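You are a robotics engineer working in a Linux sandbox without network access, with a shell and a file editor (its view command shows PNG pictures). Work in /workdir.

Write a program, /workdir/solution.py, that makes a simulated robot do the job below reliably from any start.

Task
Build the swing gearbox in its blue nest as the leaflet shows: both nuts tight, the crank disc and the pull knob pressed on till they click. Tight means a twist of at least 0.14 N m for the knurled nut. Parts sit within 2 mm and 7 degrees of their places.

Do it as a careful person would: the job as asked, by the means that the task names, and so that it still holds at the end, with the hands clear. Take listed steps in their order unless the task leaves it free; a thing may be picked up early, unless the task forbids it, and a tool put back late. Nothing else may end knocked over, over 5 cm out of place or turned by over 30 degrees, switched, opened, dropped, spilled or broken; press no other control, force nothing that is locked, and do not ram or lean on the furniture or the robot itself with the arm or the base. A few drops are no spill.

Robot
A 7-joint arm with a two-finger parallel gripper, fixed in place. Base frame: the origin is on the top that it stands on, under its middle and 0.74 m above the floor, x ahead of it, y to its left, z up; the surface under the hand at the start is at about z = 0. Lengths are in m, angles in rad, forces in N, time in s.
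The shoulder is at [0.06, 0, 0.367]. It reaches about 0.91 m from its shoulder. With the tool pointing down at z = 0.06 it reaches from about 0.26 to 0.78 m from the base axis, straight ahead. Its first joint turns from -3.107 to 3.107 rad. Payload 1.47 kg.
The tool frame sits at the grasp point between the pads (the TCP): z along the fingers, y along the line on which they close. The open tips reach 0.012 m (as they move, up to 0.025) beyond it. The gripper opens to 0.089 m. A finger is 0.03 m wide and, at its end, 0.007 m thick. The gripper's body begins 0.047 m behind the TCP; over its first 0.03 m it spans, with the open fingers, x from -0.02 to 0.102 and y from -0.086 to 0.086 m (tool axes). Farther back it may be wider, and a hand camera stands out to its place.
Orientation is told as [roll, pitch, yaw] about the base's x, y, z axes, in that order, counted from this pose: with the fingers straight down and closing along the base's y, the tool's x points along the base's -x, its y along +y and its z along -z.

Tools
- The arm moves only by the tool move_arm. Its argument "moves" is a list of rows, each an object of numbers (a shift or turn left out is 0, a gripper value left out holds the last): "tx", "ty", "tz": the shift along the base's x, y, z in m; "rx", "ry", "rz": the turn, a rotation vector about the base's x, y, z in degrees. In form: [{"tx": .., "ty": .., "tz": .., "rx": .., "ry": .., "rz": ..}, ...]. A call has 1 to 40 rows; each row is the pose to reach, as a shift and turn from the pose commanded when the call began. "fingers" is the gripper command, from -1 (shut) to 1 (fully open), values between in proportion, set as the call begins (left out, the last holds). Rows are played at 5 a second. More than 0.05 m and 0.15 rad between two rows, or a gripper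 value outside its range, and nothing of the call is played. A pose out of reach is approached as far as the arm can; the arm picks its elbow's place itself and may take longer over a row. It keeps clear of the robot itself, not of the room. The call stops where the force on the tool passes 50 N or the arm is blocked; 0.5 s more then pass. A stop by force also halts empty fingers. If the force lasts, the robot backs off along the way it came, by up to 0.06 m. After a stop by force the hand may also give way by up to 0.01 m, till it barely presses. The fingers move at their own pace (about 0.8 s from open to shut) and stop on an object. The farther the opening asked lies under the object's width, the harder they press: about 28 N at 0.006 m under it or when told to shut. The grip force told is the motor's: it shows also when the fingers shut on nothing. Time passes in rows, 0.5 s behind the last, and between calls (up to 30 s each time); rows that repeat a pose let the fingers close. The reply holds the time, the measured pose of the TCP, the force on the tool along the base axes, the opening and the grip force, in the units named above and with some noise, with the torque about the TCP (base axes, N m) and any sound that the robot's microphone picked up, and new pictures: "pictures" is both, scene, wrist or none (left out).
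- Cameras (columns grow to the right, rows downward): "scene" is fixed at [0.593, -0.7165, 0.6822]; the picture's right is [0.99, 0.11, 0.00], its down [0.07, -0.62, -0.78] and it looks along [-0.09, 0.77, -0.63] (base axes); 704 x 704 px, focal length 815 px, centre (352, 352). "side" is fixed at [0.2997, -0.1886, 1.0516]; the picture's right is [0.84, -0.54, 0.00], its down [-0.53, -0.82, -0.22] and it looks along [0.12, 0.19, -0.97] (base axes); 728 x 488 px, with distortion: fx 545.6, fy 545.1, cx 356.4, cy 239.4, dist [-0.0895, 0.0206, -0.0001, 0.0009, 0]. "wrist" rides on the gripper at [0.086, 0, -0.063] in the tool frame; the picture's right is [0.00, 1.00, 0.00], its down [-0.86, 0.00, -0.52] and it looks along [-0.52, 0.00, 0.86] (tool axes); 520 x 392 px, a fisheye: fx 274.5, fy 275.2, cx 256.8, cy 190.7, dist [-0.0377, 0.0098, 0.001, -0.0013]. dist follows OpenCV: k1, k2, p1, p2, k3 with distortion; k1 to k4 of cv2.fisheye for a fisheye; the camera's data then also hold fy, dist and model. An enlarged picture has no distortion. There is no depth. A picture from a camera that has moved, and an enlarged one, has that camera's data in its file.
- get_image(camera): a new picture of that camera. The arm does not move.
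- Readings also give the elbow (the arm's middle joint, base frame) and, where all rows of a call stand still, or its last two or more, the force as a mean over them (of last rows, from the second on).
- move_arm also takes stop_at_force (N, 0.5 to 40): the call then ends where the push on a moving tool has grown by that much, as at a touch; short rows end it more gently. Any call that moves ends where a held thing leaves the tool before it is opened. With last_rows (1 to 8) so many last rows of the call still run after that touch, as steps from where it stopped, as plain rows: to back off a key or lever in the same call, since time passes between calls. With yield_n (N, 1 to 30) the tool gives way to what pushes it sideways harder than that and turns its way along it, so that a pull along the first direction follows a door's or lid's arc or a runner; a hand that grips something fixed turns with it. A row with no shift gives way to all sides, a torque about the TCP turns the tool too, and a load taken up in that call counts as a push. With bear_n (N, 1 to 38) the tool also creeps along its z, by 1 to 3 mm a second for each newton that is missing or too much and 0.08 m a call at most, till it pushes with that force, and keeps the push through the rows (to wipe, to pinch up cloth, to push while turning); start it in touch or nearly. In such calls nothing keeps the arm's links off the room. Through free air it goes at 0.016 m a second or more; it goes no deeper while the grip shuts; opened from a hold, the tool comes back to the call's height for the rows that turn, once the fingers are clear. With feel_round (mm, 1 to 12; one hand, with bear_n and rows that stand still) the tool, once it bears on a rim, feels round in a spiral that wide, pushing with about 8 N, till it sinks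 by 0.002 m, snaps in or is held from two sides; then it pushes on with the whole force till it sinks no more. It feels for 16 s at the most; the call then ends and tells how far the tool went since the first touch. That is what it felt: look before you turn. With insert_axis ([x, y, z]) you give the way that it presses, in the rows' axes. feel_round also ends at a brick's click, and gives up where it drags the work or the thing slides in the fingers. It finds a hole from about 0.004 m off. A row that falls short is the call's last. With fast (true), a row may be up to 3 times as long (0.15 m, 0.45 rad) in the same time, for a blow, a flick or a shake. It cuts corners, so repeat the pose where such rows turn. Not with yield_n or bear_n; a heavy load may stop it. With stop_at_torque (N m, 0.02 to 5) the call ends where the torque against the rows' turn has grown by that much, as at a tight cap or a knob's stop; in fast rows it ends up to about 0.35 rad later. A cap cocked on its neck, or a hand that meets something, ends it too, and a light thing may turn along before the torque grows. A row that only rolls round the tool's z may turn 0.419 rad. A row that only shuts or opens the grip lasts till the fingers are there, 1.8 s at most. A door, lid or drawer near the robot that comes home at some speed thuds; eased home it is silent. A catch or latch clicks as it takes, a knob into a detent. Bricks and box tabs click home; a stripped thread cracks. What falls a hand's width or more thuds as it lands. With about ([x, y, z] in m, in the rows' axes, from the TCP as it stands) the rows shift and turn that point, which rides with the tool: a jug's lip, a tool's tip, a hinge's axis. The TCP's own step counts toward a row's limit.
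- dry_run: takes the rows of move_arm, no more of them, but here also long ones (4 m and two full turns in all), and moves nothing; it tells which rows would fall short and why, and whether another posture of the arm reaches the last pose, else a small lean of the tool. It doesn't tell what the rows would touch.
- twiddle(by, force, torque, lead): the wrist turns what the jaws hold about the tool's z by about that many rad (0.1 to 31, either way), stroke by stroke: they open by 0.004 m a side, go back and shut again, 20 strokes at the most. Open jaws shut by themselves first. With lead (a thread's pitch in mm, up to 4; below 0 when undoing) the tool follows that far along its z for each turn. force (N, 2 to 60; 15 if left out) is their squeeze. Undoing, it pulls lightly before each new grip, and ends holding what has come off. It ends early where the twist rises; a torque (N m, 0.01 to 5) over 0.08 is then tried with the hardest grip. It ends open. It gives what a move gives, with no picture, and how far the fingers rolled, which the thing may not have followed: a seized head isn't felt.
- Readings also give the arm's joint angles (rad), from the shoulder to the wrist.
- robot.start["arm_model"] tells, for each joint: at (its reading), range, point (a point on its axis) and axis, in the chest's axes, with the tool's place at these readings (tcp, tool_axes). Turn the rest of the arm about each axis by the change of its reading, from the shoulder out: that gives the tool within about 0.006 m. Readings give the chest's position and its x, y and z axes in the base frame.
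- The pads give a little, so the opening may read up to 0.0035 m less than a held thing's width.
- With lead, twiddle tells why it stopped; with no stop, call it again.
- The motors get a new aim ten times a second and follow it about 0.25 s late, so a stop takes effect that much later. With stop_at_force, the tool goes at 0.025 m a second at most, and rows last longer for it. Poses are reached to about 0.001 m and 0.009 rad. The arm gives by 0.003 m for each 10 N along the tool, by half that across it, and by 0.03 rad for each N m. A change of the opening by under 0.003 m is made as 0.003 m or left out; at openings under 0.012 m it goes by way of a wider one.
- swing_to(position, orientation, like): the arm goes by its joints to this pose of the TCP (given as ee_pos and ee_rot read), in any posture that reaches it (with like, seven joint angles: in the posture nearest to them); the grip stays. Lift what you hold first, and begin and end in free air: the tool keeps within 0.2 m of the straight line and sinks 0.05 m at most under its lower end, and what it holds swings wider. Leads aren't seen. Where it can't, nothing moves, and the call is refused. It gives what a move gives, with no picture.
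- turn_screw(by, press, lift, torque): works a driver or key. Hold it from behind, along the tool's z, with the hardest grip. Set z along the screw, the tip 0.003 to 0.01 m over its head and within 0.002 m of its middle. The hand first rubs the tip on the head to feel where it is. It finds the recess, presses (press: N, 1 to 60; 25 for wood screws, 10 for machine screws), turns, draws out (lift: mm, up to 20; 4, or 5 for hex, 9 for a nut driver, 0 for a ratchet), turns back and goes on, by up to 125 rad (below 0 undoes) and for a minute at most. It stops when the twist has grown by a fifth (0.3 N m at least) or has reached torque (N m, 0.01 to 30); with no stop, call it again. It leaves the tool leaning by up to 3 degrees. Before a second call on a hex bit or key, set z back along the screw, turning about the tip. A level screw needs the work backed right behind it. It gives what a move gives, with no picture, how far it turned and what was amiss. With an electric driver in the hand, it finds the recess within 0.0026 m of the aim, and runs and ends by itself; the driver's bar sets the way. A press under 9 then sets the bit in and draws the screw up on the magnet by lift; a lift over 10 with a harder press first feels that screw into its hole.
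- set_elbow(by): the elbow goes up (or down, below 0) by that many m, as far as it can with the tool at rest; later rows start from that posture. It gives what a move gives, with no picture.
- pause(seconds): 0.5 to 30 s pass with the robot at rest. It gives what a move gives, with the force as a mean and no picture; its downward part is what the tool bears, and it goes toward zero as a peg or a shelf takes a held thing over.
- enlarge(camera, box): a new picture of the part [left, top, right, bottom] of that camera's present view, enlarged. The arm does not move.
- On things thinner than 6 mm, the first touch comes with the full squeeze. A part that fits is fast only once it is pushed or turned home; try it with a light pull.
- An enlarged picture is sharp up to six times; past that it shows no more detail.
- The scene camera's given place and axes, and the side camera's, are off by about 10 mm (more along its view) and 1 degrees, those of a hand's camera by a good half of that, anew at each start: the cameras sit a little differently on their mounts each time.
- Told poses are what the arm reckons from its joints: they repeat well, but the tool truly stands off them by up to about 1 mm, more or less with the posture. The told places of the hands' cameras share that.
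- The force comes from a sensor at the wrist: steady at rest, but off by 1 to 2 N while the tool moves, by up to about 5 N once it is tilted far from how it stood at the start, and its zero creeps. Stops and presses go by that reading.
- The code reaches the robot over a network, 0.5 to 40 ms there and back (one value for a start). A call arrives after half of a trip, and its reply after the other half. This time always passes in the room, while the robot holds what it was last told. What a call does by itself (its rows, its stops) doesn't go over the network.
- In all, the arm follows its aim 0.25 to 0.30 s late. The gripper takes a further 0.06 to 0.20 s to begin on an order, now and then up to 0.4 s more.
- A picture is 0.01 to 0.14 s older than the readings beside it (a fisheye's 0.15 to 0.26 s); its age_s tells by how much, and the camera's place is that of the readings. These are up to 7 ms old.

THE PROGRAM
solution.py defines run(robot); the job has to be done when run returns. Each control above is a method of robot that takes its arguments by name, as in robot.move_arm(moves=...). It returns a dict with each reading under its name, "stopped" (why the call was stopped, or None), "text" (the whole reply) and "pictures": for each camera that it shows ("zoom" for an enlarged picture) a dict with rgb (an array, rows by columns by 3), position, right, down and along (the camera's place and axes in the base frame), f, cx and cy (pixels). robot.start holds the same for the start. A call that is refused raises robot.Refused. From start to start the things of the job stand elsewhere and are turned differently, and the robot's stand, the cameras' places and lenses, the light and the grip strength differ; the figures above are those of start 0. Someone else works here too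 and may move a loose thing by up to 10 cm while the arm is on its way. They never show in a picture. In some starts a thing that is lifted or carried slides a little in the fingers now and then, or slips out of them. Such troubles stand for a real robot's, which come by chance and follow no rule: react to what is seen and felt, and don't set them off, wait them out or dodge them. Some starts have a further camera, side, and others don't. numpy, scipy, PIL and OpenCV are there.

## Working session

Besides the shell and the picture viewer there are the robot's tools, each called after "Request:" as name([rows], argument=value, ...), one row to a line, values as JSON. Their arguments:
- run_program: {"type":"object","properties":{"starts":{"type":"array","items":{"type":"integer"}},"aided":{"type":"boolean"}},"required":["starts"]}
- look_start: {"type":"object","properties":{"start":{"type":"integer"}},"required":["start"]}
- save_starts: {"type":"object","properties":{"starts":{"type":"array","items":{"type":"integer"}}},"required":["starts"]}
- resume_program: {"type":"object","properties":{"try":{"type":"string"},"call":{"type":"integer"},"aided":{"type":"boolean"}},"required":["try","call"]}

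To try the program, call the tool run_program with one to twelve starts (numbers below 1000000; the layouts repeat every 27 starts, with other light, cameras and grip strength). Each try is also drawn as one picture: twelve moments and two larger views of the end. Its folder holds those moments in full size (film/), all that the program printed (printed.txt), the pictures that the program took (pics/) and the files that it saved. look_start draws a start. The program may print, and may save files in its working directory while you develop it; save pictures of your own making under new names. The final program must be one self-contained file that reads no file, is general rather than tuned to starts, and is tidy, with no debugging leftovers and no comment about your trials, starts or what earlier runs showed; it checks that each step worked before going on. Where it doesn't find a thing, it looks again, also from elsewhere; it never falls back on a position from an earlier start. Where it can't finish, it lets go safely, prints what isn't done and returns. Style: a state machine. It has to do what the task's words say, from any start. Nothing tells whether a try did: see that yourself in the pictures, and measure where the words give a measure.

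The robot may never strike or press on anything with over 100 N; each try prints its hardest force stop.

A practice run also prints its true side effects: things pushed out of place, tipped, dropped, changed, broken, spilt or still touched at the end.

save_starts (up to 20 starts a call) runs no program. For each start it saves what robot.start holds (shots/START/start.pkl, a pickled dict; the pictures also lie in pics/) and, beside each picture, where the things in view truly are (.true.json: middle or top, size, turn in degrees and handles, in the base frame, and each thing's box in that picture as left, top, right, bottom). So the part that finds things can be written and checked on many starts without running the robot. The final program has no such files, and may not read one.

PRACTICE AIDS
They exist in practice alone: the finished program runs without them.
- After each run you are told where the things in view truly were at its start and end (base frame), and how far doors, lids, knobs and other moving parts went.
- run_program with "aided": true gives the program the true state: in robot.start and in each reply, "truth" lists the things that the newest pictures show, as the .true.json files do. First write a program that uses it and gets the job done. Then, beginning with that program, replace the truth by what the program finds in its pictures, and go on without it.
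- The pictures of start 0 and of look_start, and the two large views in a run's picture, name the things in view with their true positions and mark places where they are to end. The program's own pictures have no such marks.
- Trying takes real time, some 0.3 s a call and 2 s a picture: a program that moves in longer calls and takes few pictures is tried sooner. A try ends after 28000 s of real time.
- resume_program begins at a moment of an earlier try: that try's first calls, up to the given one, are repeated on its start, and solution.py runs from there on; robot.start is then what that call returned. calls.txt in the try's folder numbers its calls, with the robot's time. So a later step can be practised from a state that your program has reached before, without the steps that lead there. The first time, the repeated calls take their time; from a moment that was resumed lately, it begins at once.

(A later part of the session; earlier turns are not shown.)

View /workdir/view/a.png

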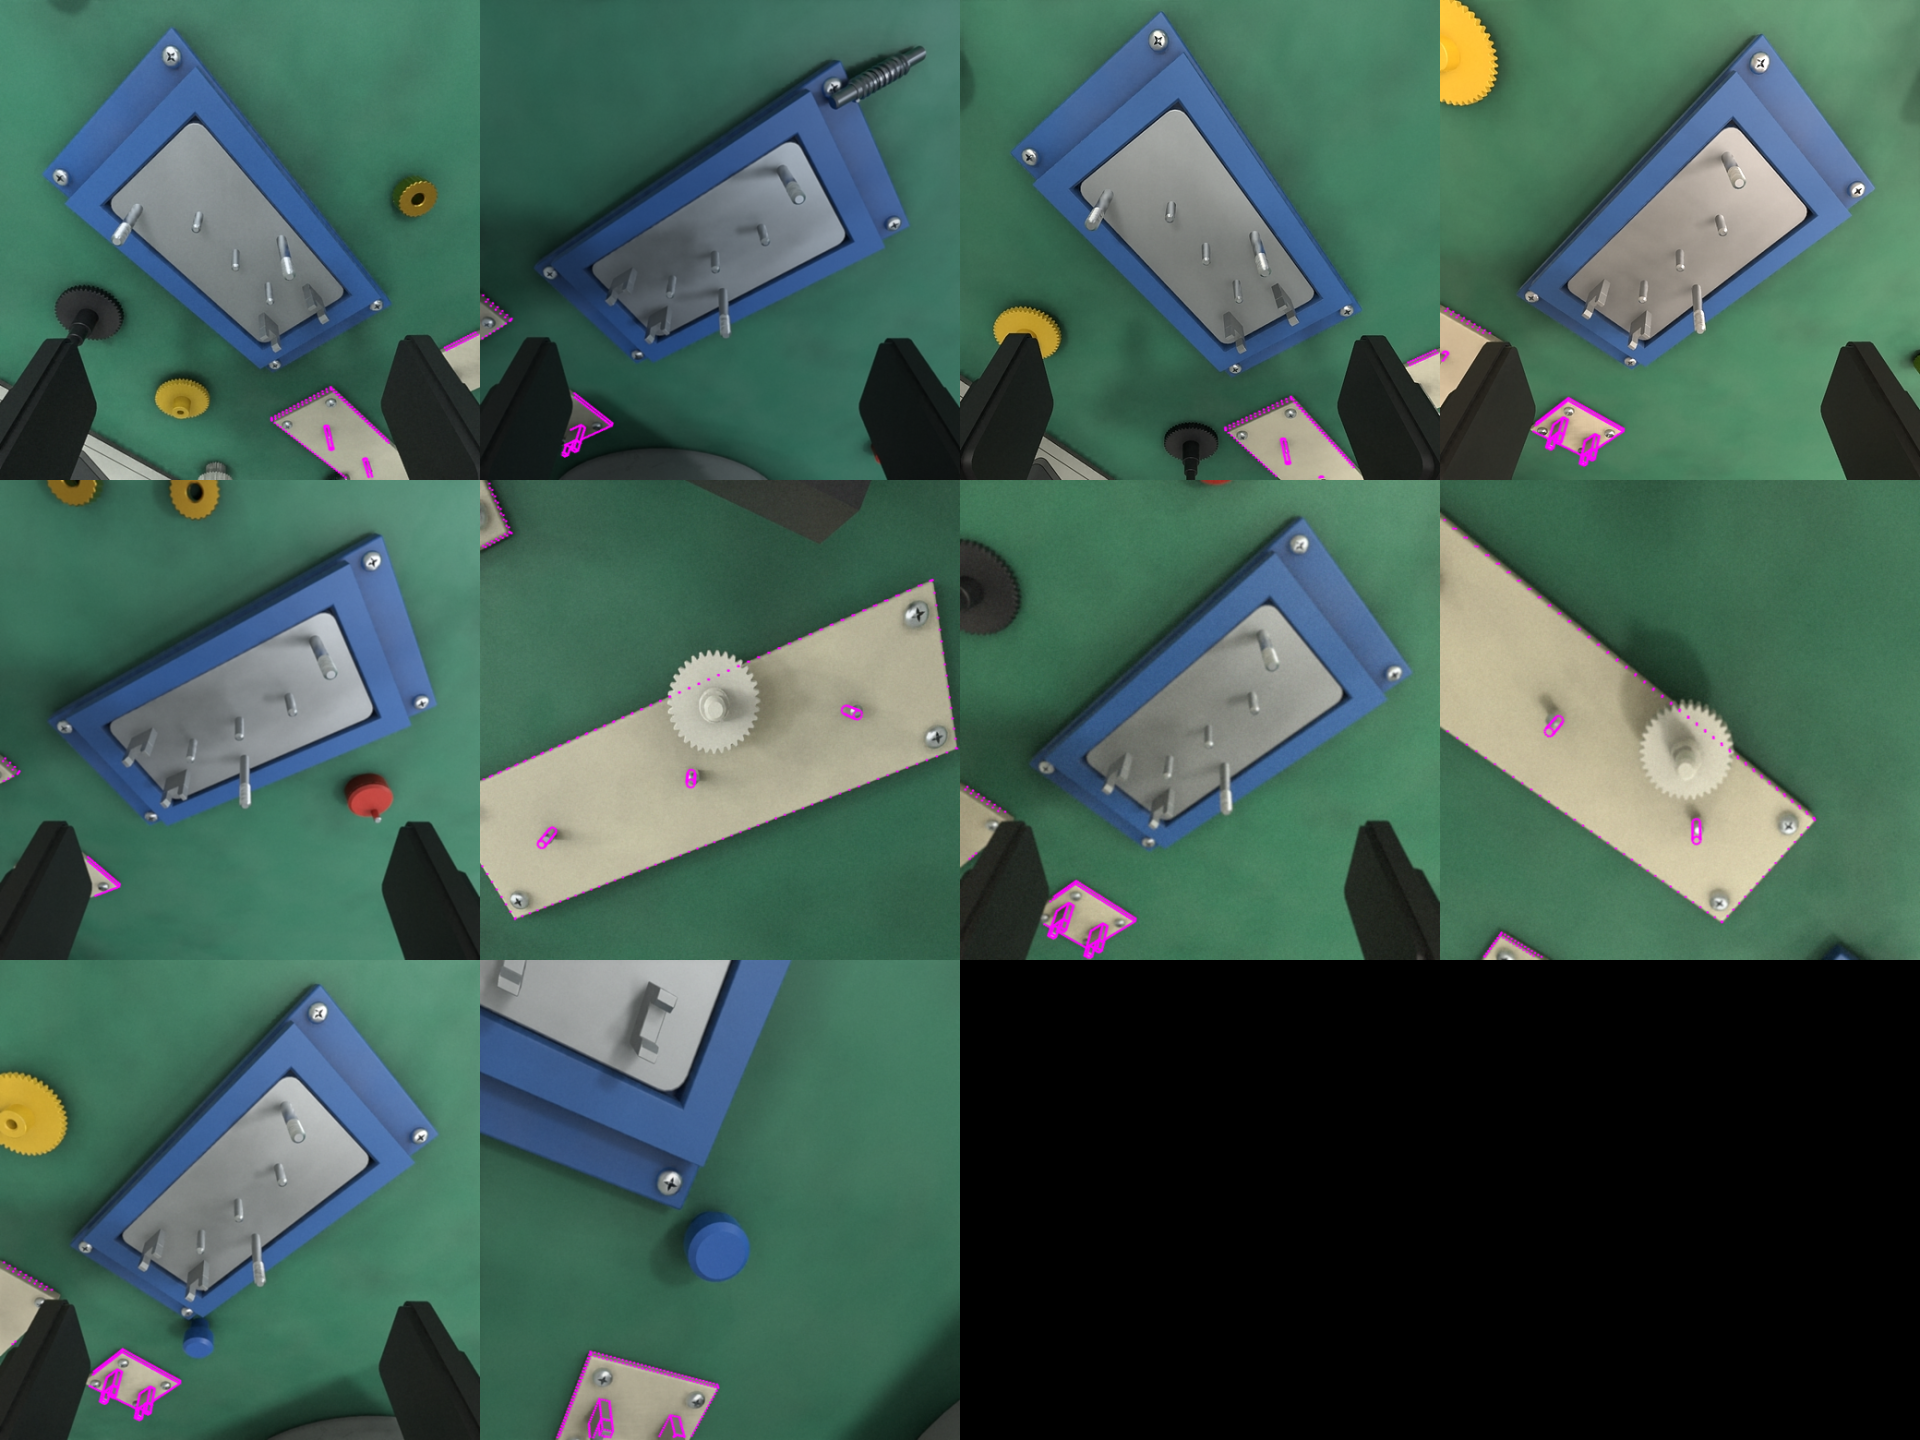

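```bash
cd /workdir && cat build.sh && wc -l src/* dev/*.py && cat src/a_geo.py src/b_models.py
```

```text
#!/bin/sh
cd /workdir
cat src/[a-z]_*.py > solution.py
if [ -n "$1" ]; then cat dev/wrap.py dev/$1.py >> solution.py; fi
python -c "import ast;ast.parse(open('solution.py').read())" && wc -l solution.py
  201 src/a_geo.py
   77 src/b_models.py
  258 src/c_vis.py
  231 src/d_arm.py
   86 src/e_eyes.py
   60 src/h_job.py
   36 dev/ba0.py
   98 dev/base.py
   24 dev/colstat.py
   41 dev/dims.py
   27 dev/e1.py
   49 dev/e2.py
   64 dev/e3.py
  105 dev/e4.py
   24 dev/layouts.py
   31 dev/lg.py
   55 dev/off.py
    7 dev/r1.py
   19 dev/r2.py
   21 dev/t_cal.py
   33 dev/t_dims.py
   37 dev/t_dims2.py
   45 dev/t_f.py
   13 dev/t_f2.py
    8 dev/t_ik.py
   22 dev/t_nest.py
   22 dev/t_rack.py
   10 dev/t_show.py
   13 dev/t_strip.py
   18 dev/t_sv.py
   25 dev/wrap.py
 1760 total
"""Builds the swing gearbox in its nest.

A state machine (class Job) surveys the bench, then takes each part through
find -> pick -> carry -> seat -> fasten -> check. Things are measured by fitting
the edges of simple solid models to the hand camera's pictures.
Poses are 4 x 4 matrices in the base frame; shapes are written in mm.
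"""
import copy
import itertools
from dataclasses import dataclass

import cv2
import numpy as np
from scipy.optimize import least_squares
from scipy.spatial.transform import Rotation

MM = 1e-3
DEG = np.pi / 180
X, Y, Z = np.eye(3)
DOWN = np.diag([-1.0, 1.0, -1.0, 1.0])
SHOULDER = np.array([0.06, 0.0, 0.367])
FULL_OPENING = 0.089


# ---------------------------------------------------------------- geometry

def wrap(angle):
    return (angle + np.pi) % (2 * np.pi) - np.pi


def unit(v):
    return v / np.maximum(np.linalg.norm(v, axis=-1, keepdims=True), 1e-12)


def pose(at=(0, 0, 0), turn=(0, 0, 0)):
    """The pose with this position and this rotation vector."""
    T = np.eye(4)
    T[:3, :3] = cv2.Rodrigues(np.array(turn, float))[0]
    T[:3, 3] = at
    return T


def frame(x, y, z, at):
    T = np.eye(4)
    T[:3] = np.column_stack([x, y, z, at])
    return T


def flat(x, y, z=0.0, yaw=0.0):
    return pose((x, y, z), (0, 0, yaw))


def along(axis, at):
    """A pose whose z is this axis, by the least turn from upright."""
    hinge = np.cross(Z, axis)
    hinge = unit(hinge) if np.linalg.norm(hinge) > 1e-6 else X
    return pose(at, hinge * angle_between(Z, axis))


def inverse(T):
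    return np.linalg.inv(T)


def apply(T, points):
    return np.asarray(points) @ T[:3, :3].T + T[:3, 3]


def shifted(T, by):
    return pose(by) @ T


def turned(T, turn, about=None):
    """T, turned by a rotation vector in the base's axes about a point (its own origin)."""
    about = T[:3, 3] if about is None else about
    return pose(about, turn) @ pose(-about) @ T


def turn_between(A, B):
    return Rotation.from_matrix(B[:3, :3] @ A[:3, :3].T).as_rotvec()


def angle_between(a, b):
    return np.arctan2(np.linalg.norm(np.cross(a, b)), np.dot(a, b))


def gap_between(A, B):
    return np.linalg.norm(A[:3, 3] - B[:3, 3])


def yaw_of(T):
    return np.arctan2(T[1, 0], T[0, 0])


def outward(point):
    """The level direction from the robot's column to a point."""
    return unit((point - SHOULDER) * [1, 1, 0])


def piece(z0, z1, r=0.0, top=None, size=None, at=(0, 0), hole=False):
    """An upright cylinder or cone (radius r to top), or a box (size) with corners of radius r."""
    core = (0, 0) if size is None else np.array(size) / 2 - r
    return np.r_[np.r_[at, core, r, r if top is None else top, z0, z1] * MM, hole]


class Shape:
    """A rigid thing: the union of its pieces, less those that are holes."""

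    def __init__(self, *pieces):
        self.pieces = np.array(pieces)
        self.hole = self.pieces[:, 8] > 0
        rims = [[self.rim(p, p[4], p[6]), self.rim(p, p[5], p[7])] for p in self.pieces]
        self.hulls = [np.vstack([low[0], high[0]]) for (low, high), p in zip(rims, self.pieces) if not p[8]]
        self.rim_points, self.rim_tangents = map(np.vstack, zip(*itertools.chain(*rims)))
        self.points = np.vstack(self.hulls)
        self.low, self.high = self.points.min(0), self.points.max(0)
        self.middle = (self.low + self.high) / 2
        self.radius = np.linalg.norm(self.points - self.middle, axis=1).max()

    @staticmethod
    def rim(p, r, z):
        """Points and tangents round a piece's outline."""
        step = max(1.2 * MM, (4 * (p[2] + p[3]) + 2 * np.pi * r) / 130)
        points, tangents = [], []
        for k, sign in enumerate([(1, 1), (-1, 1), (-1, -1), (1, -1)]):
            corner = np.r_[p[:2] + p[2:4] * sign, z]
            count = max(3, round(np.pi / 2 * r / step)) if r > 0 else 0
            for a in (k + (np.arange(count) + 0.5) / max(count, 1)) * np.pi / 2:
                points.append(corner + r * np.array([np.cos(a), np.sin(a), 0]))
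                tangents.append([-np.sin(a), np.cos(a), 0])
            a = (k + 1) * np.pi / 2
            normal, tangent = np.array([np.cos(a), np.sin(a), 0]), np.array([-np.sin(a), np.cos(a), 0])
            length = 2 * p[2 + k % 2]
            for s in np.linspace(0, length, int(np.ceil(length / step)) + 1)[:-1]:
                points.append(corner + r * normal + s * tangent)
                tangents.append(tangent)
        return np.array(points), np.array(tangents)

    def distance(self, points):
        """Signed distance from points, in the shape's axes, to its surface."""
        x, y, z = np.moveaxis(np.asarray(points, np.float32), -1, 0)
        solid, hollow = np.full(x.shape, 9.0, np.float32), -9.0
        for cx, cy, hx, hy, r0, r1, z0, z1, hole in self.pieces.tolist():
            dx, dy = np.abs(x - cx) - hx, np.abs(y - cy) - hy
            side = np.hypot(np.maximum(dx, 0), np.maximum(dy, 0)) + np.minimum(np.maximum(dx, dy), 0) - r0
            if r1 != r0:
                side -= (r1 - r0) * np.clip((z - z0) / (z1 - z0), 0, 1)
            if hole:
                hollow = np.maximum(hollow, -np.maximum(side, z0 - z))
                continue
            end = np.maximum(z0 - z, z - z1)
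            outside = np.hypot(np.maximum(side, 0), np.maximum(end, 0))
            solid = np.minimum(solid, outside + np.minimum(np.maximum(side, end), 0))
        return np.maximum(solid, hollow)

    def edges(self, eye):
        """Points and tangents of the rims and of the upright outlines seen from an eye."""
        points, tangents = [self.rim_points], [self.rim_tangents]
        for p in self.pieces[~self.hole]:
            s = np.linspace(0, 1, int(np.clip((p[7] - p[6]) / MM, 1, 14)) + 2)[1:-1, None]
            for sign in np.array([(1, 1), (-1, 1), (-1, -1), (1, -1)]):
                corner = p[:2] + p[2:4] * sign
                sight = eye[:2] - corner
                spread = np.arccos(min(1.0, p[4] / max(np.linalg.norm(sight), 1e-9)))
                for a in np.arctan2(sight[1], sight[0]) + np.array([-spread, spread])[:1 + (p[4] > 0)]:
                    normal = np.array([np.cos(a), np.sin(a)])
                    if p[4] == 0 or np.all(normal * sign > 0):
                        low, high = np.r_[corner + p[4] * normal, p[6]], np.r_[corner + p[5] * normal, p[7]]
                        points.append(low + s * (high - low))
                        tangents.append(np.tile(unit(high - low), (len(s), 1)))
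        return np.vstack(points), np.vstack(tangents)

    def hides(self, points, eye, slack):
        """Which points have the shape, grown by slack, between them and the eye."""
        way = eye - points
        length = np.linalg.norm(way, axis=1)
        way = way / length[:, None] + 1e-9
        a, b = (self.low - slack - points) / way, (self.high + slack - points) / way
        enter, leave = np.maximum(np.minimum(a, b).max(1), 0), np.minimum(np.maximum(a, b).min(1), length)
        hidden = leave > enter
        steps = np.r_[np.geomspace(0.004, 0.12, 9), np.linspace(0.16, 0.98, 17)]
        t = enter[hidden, None] + (leave - enter)[hidden, None] * steps
        hidden[hidden] = (self.distance(points[hidden, None] + t[..., None] * way[hidden, None]) < slack).any(1)
        return hidden


@dataclass
class Body:
    """A shape at a pose."""
    shape: Shape
    pose: np.ndarray

    def distance(self, points):
        return self.shape.distance(apply(inverse(self.pose), points))

    @property
    def middle(self):
        return apply(self.pose, self.shape.middle)

    @property
    def points(self):
        return apply(self.pose, self.shape.points)


# ---------------------------------------------------------------- the things

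# The plate's frame: origin on the bench under its middle, x along it away from the worm.
PINS = {'white': (-26, 0), 'idler': (0, 0), 'crank': (26, 0)}
STUDS = [(-9, -21.5), (47, 19)]
CRADLE_X, PLATE_TOP, PIN_TOP, STUD_TOP, COVER_TOP = -44.8, 14, 29.2, 47, 39.3

NEST = Shape(piece(0, 7.6, size=(171.4, 85.7)), piece(7.6, 15.95, size=(140.4, 82.5)),
             piece(8, 15.95, size=(118.5, 60.4), hole=True))
PLATE = Shape(piece(8, PLATE_TOP, 5.8, size=(115.6, 57.5)),
              *[p for at in PINS.values() for p in (piece(PLATE_TOP, PIN_TOP - 1, 2, at=at),
                                                    piece(PIN_TOP - 1, PIN_TOP, 2, top=1, at=at))],
              *[p for at in STUDS for p in (piece(PLATE_TOP, STUD_TOP - 1, 2.45, at=at),
                                            piece(STUD_TOP - 1, STUD_TOP, 2.45, top=1.45, at=at))],
              *[piece(PLATE_TOP, 25.4, size=(12.8, 4), at=(CRADLE_X, y)) for y in (-14.8, 14.8)],
              *[piece(25.4, 32.4, size=(3, 4), at=(CRADLE_X + x, y)) for x in (-4.9, 4.9) for y in (-14.8, 14.8)])
WORKSPACE = Shape(piece(0, 50, size=(124, 66)))
# The leaflet's frame: origin in the middle of its foot, y towards its back, where the bench ends.
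LEAFLET = Body(Shape(piece(-2, 0, size=(420, 297), at=(0, 148.5))), pose(turn=X * 63.2 * DEG))
LEAFLET_BACK = Shape(piece(0, 4, size=(420, 193), at=(0, 96.5)), piece(0, 200, size=(300, 80), at=(0, 150)),
                     piece(0, 700, size=(1200, 100), at=(0, 270)))
ROBOT = [Body(Shape(piece(55, 100, size=(274, 344), at=(0, 50)), piece(0, 60, 100)), pose()),
         Body(Shape(piece(100, 112, 63, at=(60, 0)), piece(100, 430, 50, at=(60, 0))), pose()),
         Body(Shape(piece(100, 1200, 30, at=(-105, 168))), pose())]

WORM = Shape(piece(-21, 21, 3), piece(-12, 12, 4.3))
CRANK = Shape(piece(0.2, 5, 19.3), piece(5, 17.8, 5.95), piece(17.8, 25.4, 4.5), piece(25.4, 33.2, 3),
              piece(33.2, 34, 3, top=2.3))
IDLER = Shape(piece(0.2, 6.5, 8.4), piece(6.5, 10, 18.35), piece(10, 19, 6), piece(15, 19, 2.3, hole=True))
WHITE = Shape(piece(0.2, 11.5, 8.4), piece(11.5, 18, 14.35), piece(18, 25.5, 4.5), piece(25.5, 35.3, 3),
              piece(35.3, 36.1, 3, top=2.3))
COVER = Shape(piece(0, 25.3, 6, size=(116, 58)), piece(25.3, 26.6, size=(12, 24), at=(-47, 0)),
              *[piece(22.5, 25.3, 4.8, at=PINS[name], hole=True) for name in ('white', 'crank')],
              *[piece(22.5, 25.3, 2.8, at=at, hole=True) for at in STUDS])
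NUT = Shape(piece(0.1, 3.3, 5.5), piece(3.3, 12, 8.35), piece(0, 12, 2.8, hole=True))
KNOB = Shape(piece(0.2, 10, 6), piece(10, 18, 9.5), piece(18, 20, 9.5, top=7.5))
DISC = Shape(piece(0.2, 9.5, 12.5), piece(9.5, 11, 12.5, top=11))


def fingertip(opening):
    """How far the fingertips reach beyond the tool's origin."""
    return np.sqrt(0.055 ** 2 - (opening / 2 - 0.009) ** 2) - 0.0299


def fingers_shape(opening):
    """The ends of the fingers, exactly enough to measure by, in the tool's frame."""
    half, tip = opening / 2 / MM, fingertip(opening) / MM - 1.2
    return Shape(*[piece(tip - length, tip, size=(29.1, thick), at=(0, side * (half + out)))
                   for side in (-1, 1) for length, thick, out in [(15, 4.8, 5.2), (40, 2.8, 1.4)]])


def hand_shape(opening):
    """The parts of the hand that can hide things from its camera, in the tool's frame."""
    half, tip = opening / 2 / MM, fingertip(opening) / MM
    pieces = [piece(-110, -47, size=(42, 104))]
    for side in (-1, 1):
        pieces += [piece(tip - 17, tip - 1, size=(32, 7), at=(0, side * (half + 3.5))),
                   piece(tip - 50, tip - 17, size=(32, 13), at=(0, side * (half + 6.5))),
                   piece(tip - 66, tip - 48, size=(38, 26), at=(0, side * (half + 15))),
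                   piece(tip - 95, tip - 64, size=(38, 42), at=(0, side * (half + 22)))]
    return Shape(*pieces)


def hand_balls(opening):
    """Balls (x, y, z, radius) that cover the hand, in the tool's frame; the fingers' come first."""
    half, tip = opening / 2 / MM, fingertip(opening) / MM
    balls = []
    for back, out, radius, xs in [(3.5, 3.5, 3.5, (-12, -8, -4, 0, 4, 8, 12)), (10, 3.5, 3.5, (-12.5, -6, 0, 6, 12.5)),
                                  (22, 6, 6, (-11, -4, 4, 11)), (34, 6, 6, (-11, 0, 11)), (46, 7, 7, (-10, 10)),
                                  (58, 15, 13, (-7, 7)), (74, 28, 14, (-6, 6))]:
        balls += [(x, side * (half + out), tip - back, radius) for x in xs for side in (-1, 1)]
    balls += [(0, y, -69, 23) for y in (-28, 0, 28)] + [(0, y, -100, 37) for y in (-20, 20)]
    balls += [(0, 0, -140, 48), (0, 0, -175, 57), (0, 0, -215, 50), (87, 0, -66, 23), (60, 0, -95, 14),
              (-47, 0, -93, 26), (-47, 0, -122, 26)]
    return np.array(balls) * MM
```

```bash
cd /workdir && cat src/c_vis.py
```

```text
# ---------------------------------------------------------------- pictures

@dataclass
class Patch:
    """A patch of colour: its place (x along its length), size, pixels, and how much mat lies round it."""
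    pose: np.ndarray
    length: float
    width: float
    area: np.ndarray
    on_mat: float


class View:
    """One picture, its camera, and its colours as they compare with the bench's mat."""

    def __init__(self, picture, mat=None):
        self.rgb = picture['rgb']
        self.size = np.array(self.rgb.shape[1::-1])
        self.told = self.eye = frame(picture['right'], picture['down'], picture['along'], picture['position'])
        self.focal = np.array([picture['f'], picture.get('fy', picture['f'])])
        self.centre = np.array([picture['cx'], picture['cy']])
        self.fisheye, self.dist = picture.get('model') == 'fisheye', picture.get('dist', (0, 0))
        self.hand = []
        self.smooth = cv2.GaussianBlur(self.rgb.astype(np.float32), (0, 0), 0.9)
        red, green, blue = np.moveaxis(np.log(self.smooth + 6), -1, 0)
        tint = np.dstack([red - green, blue - green, green])
        greenish = (red - green < -0.3) & (blue < green) & (green > 3.4)
        self.mat = np.median(tint[greenish], 0) if greenish.mean() > 0.02 or mat is None else mat
        self.tint = tint - self.mat

    def bend(self, r):
        """The distance from the picture's centre, over the focal length, for a ray of slope r."""
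        r = np.arctan(r) if self.fisheye else r
        return r * (1 + self.dist[0] * r ** 2 + self.dist[1] * r ** 4)

    def pixels(self, points):
        """The pixels of points given in the camera's frame."""
        slope = points[..., :2] / np.maximum(points[..., 2:], 1e-4)
        r = np.linalg.norm(slope, axis=-1, keepdims=True) + 1e-12
        return self.centre + self.focal * slope * self.bend(r) / r

    def project(self, points):
        return self.pixels(apply(inverse(self.eye), points))

    def ground(self, pixels, height=0.0):
        """Where the rays of these pixels meet a level plane."""
        bent = (np.asarray(pixels, float) - self.centre) / self.focal
        radius = np.linalg.norm(bent, axis=-1, keepdims=True) + 1e-12
        slopes = np.tan(np.linspace(0, 1.4 if self.fisheye else 1.1, 400))
        slope = bent / radius * np.interp(radius, self.bend(slopes), slopes)
        rays = np.concatenate([slope, np.ones_like(radius)], -1) @ self.eye[:3, :3].T
        return self.eye[:3, 3] + rays * (height - self.eye[2, 3]) / np.minimum(rays[..., 2:], -1e-3)

    def inside(self, pixels, border=2):
        return np.all((pixels > border) & (pixels < self.size - 1 - border), -1)

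    def scale(self, point):
        """Pixels to the metre at a point."""
        return self.focal[0] / max(apply(inverse(self.eye), point)[2], 0.01)

    def hidden(self, points, bodies):
        hidden = np.zeros(len(points), bool)
        for body in bodies + self.hand:
            T = inverse(body.pose)
            slack = 0.8 * MM if any(body is hand for hand in self.hand) else -0.2 * MM
            hidden |= body.shape.hides(apply(T, points), apply(T, self.eye[:3, 3]), slack)
        return hidden

    def mask(self, colour):
        """The pixels of a named colour."""
        red, blue, light = np.moveaxis(self.tint, -1, 0)
        neutral = (red > 0.27) & (red < 0.85) & (blue > -0.12) & (blue < 0.42)
        if colour == 'mat':
            return (red < 0.27) & (np.abs(blue - 0.3 * red) < 0.17)
        if colour == 'blue':
            return (blue > 0.45) & (red < 0.45)
        if colour == 'red':
            return (red > 0.95) & (blue > -0.3)
        if colour == 'yellow':
            return blue < -0.35
        if colour == 'black':
            return neutral & (light < -0.6)
        if colour == 'cream':
            return neutral & (light > -0.1) & (blue < 0.07)
        return neutral

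    def outline(self, body):
        """The pixels that a body covers."""
        mask = np.zeros(self.rgb.shape[:2], np.uint8)
        T = inverse(self.eye) @ body.pose
        for hull in body.shape.hulls:
            points = apply(T, hull)
            points = points[points[:, 2] > 0.003]
            if len(points):
                pixels = np.clip(self.pixels(points), -3000, 3000)
                cv2.fillConvexPoly(mask, cv2.convexHull(np.int32(pixels * 8)), 1, shift=3)
        return mask > 0

    def clear(self, bodies=()):
        """The pixels that neither the hand nor any of these bodies covers."""
        covered = np.zeros(self.rgb.shape[:2], np.uint8)
        for body in [*self.hand, *bodies]:
            covered |= self.outline(body)
        return cv2.dilate(covered, np.ones((7, 7))) == 0

    def sample(self, image, points):
        """An image's values at the pixels of some points; 0 outside the picture."""
        pixels = self.project(points)
        column, row = np.moveaxis(np.clip(np.rint(pixels), 0, self.size - 1).astype(int), -1, 0)
        return image[row, column] * self.inside(pixels, 0)

    def patches(self, mask, height, closing=1):
        """The connected patches of a mask, as they would lie on a level plane."""
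        mask = cv2.morphologyEx(np.uint8(mask), cv2.MORPH_CLOSE, np.ones((2 * closing + 1,) * 2))
        mat = self.mask('mat')
        found = []
        for contour in cv2.findContours(mask, cv2.RETR_EXTERNAL, cv2.CHAIN_APPROX_NONE)[0]:
            if len(contour) < 8:
                continue
            border = np.float32(self.ground(contour[:, 0], height)[:, :2] / MM)
            (x, y), sides, angle = cv2.minAreaRect(border)
            area = cv2.drawContours(np.zeros_like(mask), [contour], 0, 1, -1)
            ring = cv2.dilate(area, np.ones((11, 11))) > cv2.dilate(area, np.ones((5, 5)))
            found.append(Patch(flat(x * MM, y * MM, height, (angle + 90 * (sides[1] > sides[0])) * DEG),
                               max(sides) * MM, min(sides) * MM, area > 0, mat[ring].mean() if ring.any() else 0.0))
        return found

    def contrasts(self, pixels, normals, width, run):
        """Colour steps along each normal, averaged over a run of edge: their strengths and offsets."""
        offsets = np.arange(-width - 2, width + 3)
        across = pixels[:, None] + offsets[:, None] * normals[:, None]
        tangents = normals[:, None, ::-1] * [1, -1]
        profile = np.mean([cv2.remap(self.smooth, np.float32(across + s * run * tangents), None, cv2.INTER_LINEAR,
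                                     borderMode=cv2.BORDER_REPLICATE) for s in np.linspace(-1, 1, 7)], 0)
        change = profile[:, 2:] - profile[:, :-2]
        step = np.sqrt((change ** 2).mean(2) + 4 * change.var(2))
        before, here, after = step[:, :-2], step[:, 1:-1], step[:, 2:]
        contrast = here / (profile[:, 2:-2].mean(2) + 40)
        strength = ((here >= before) & (here > after)) * contrast ** 2 / (contrast ** 2 + 0.05 ** 2)
        shift = np.clip((after - before) / (2 * (2 * here - before - after) + 1e-6), -0.5, 0.5)
        return strength, offsets[2:-2] + shift


class Edges:
    """The visible edges of a body in a view, and how they move with the unknowns of a fit."""

    def __init__(self, view, body, blockers, places):
        eye = inverse(places[0])[:3, 3]
        points, tangents = body.shape.edges(eye)
        pixels = view.pixels(apply(places[0], points))
        keep = view.inside(pixels) & (apply(places[0], points)[:, 2] > 0.01)
        keep[keep] = ~view.hidden(apply(body.pose, points[keep]),
                                  [body] + [b for b in blockers if b.shape is not body.shape])
        points, tangents, self.pixels = points[keep], tangents[keep], pixels[keep]
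        self.normals = unit(view.pixels(apply(places[0], points + 1e-4 * tangents)) - self.pixels)[:, ::-1] * [1, -1]
        self.motion = np.stack([((view.pixels(apply(T, points)) - self.pixels) * self.normals).sum(1)
                                for T in places[1:]], 1)
        self.view, self.scale = view, view.scale(body.middle)
        self.noise = np.full(len(points), np.hypot(0.6, 0.12 * MM * self.scale))

    def measure(self, width):
        return self.view.contrasts(self.pixels, self.normals, width, max(1.5, 0.9 * MM * self.scale))


def fit(scene, spread, blockers=(), search=1.0):
    """Finds the unknowns x for which the edges of scene(x) lie on edges in the pictures.

    scene(x) lists (view, camera pose, body); spread is how far from 0 each unknown may well be.
    Gives x and the share of the edges that were found.
    """
    spread = np.asarray(spread, float)
    random, u, support = np.random.default_rng(0), np.zeros(len(spread)), 0.0
    for reach in (search, 0.2 * search, 0.0):
        trials = [scene((u + d) * spread) for d in np.vstack([0 * u, 0.02 * np.eye(len(u))])]
        groups = [Edges(sights[0][0], sights[0][2], list(blockers), [inverse(eye) @ b.pose for _, eye, b in sights])
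                  for sights in zip(*trials)]
        groups = [g for g in groups if len(g.pixels) > 5]
        if not groups:
            return u * spread, 0.0
        J = np.vstack([g.motion for g in groups]) / 0.02
        noise = np.concatenate([g.noise for g in groups])
        weight = np.concatenate([np.full(len(g.noise), min(1, 60 / len(g.noise))) for g in groups])
        sway = reach * np.linalg.norm(J, axis=1)
        width = int(np.clip(2.5 * np.percentile(sway, 90) + 3 * noise.max(), 4, 90))
        strength, offset = map(np.vstack, zip(*[g.measure(width) for g in groups]))
        blur = np.maximum(noise, 0.12 * sway)
        starts = [0 * u]
        if reach:
            sigma = float(np.median(blur))
            table = np.minimum(cv2.GaussianBlur(np.float32(strength), (2 * int(3 * sigma) + 1, 1), sigma) * 2.5 * sigma, 1)
            tries = reach * random.normal(size=(2000, len(u))) * random.uniform(0.3, 1.3, (2000, 1))
            some = slice(None, None, 1 + len(J) // 500)
            column = np.clip(np.rint(tries @ J[some].T).astype(int) + width, 0, 2 * width)
            merit = table[some][np.arange(column.shape[1]), column] @ weight[some]
            starts += list(tries[np.argsort(-merit)[:4]])
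        results = []
        for d in starts:
            for sigma in np.linspace(1.5 * blur, noise, 8):
                error = offset - (J @ d)[:, None]
                likely = strength ** 2 * np.exp(-0.5 * (error / sigma[:, None]) ** 2)
                total = likely.sum(1) + 1e-9
                w = weight * total / (total + 0.15) / sigma ** 2
                pull = J.T @ (w * (likely * error).sum(1) / total) - (u + d)
                d = d + np.linalg.solve(J.T @ (w[:, None] * J) + np.eye(len(u)), pull)
            found = (strength * np.exp(-0.5 * ((offset - (J @ d)[:, None]) / (1.5 * noise[:, None])) ** 2)).max(1)
            results.append((found @ weight - 0.25 * (u + d) @ (u + d), found @ weight / weight.sum(), d))
        _, support, d = max(results, key=lambda result: result[0])
        u = u + d
    return u * spread, support


def fit_body(body, views, shift, turn=(0, 0, 0), blockers=(), axes=np.eye(3), search=1.0):
    """Fits a body's pose, free to shift along and to turn about the given axes by about so much."""
    def moved(x):
        return Body(body.shape, shifted(turned(body.pose, axes @ x[3:], body.middle), axes @ x[:3]))

    def scene(x):
        trial = moved(x)
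        return [(view, view.eye, trial) for view in views]

    x, support = fit(scene, np.r_[shift, turn], blockers, search)
    return moved(x), support


def find_nest(views):
    """The pose of the blue patch most like the nest, but for half a turn; or None."""
    found = []
    for view in views:
        for patch in view.patches(view.mask('blue'), 10 * MM):
            misfit = abs(np.log(patch.length / 0.175 + 1e-9)) + abs(np.log(patch.width / 0.09 + 1e-9))
            if misfit < 0.8 and patch.on_mat > 0.3 and np.linalg.norm((patch.pose[:3, 3] - SHOULDER)[:2]) < 0.85:
                found.append((misfit - 0.3 * patch.on_mat, shifted(patch.pose, -10 * MM * Z)))
    return min(found, key=lambda item: item[0])[1] if found else None


def find_leaflet(views, nest):
    """The leaflet's pose, from the line where its paper meets the mat behind the nest; or None."""
    xs = np.linspace(-205, 205, 28)
    paper = [(x, 6, 6) for x in xs] + [(x, 6, 6) for x in (-205, -198, 198, 205) for _ in range(3)]
    mat = [(x, -8, 0) for x in xs] + [(x, 2, 0) for x in (-222, -215, 215, 222) for _ in range(3)]
    points, sign = np.array(paper + mat) * MM, np.repeat([1, -1], len(paper))
    images = [cv2.blur(np.float32(1 - 2 * view.mask('mat')) * view.clear(ROBOT), (3, 3)) for view in views]
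    random, best, spread = np.random.default_rng(0), np.array([0, 0.17, 0]), np.array([0.2, 0.1, 0.22])
    for count in (5000, 1200, 500):
        x, y, yaw = (best + spread * random.uniform(-1, 1, (count, 3))).T[..., None]
        at = apply(nest, np.stack([x + np.cos(yaw) * points[:, 0] - np.sin(yaw) * points[:, 1],
                                   y + np.sin(yaw) * points[:, 0] + np.cos(yaw) * points[:, 1],
                                   0 * x + points[:, 2]], -1))
        seen = np.clip(sum(view.sample(image, at) for view, image in zip(views, images)), -1, 1)
        merit = (seen * sign).mean(1)
        best, spread = np.c_[x, y, yaw][merit.argmax()], spread * [0.35, 0.15, 0.2]
    if merit.max() < 0.6:
        return None
    board = Body(LEAFLET.shape, nest @ flat(best[0], best[1], 0, best[2]) @ LEAFLET.pose)
    board, _ = fit_body(board, views, (4 * MM, 2 * MM, 0.1 * MM), (0, 0, 0.7 * DEG), ROBOT, nest[:3, :3])
    return board.pose @ inverse(LEAFLET.pose)
```

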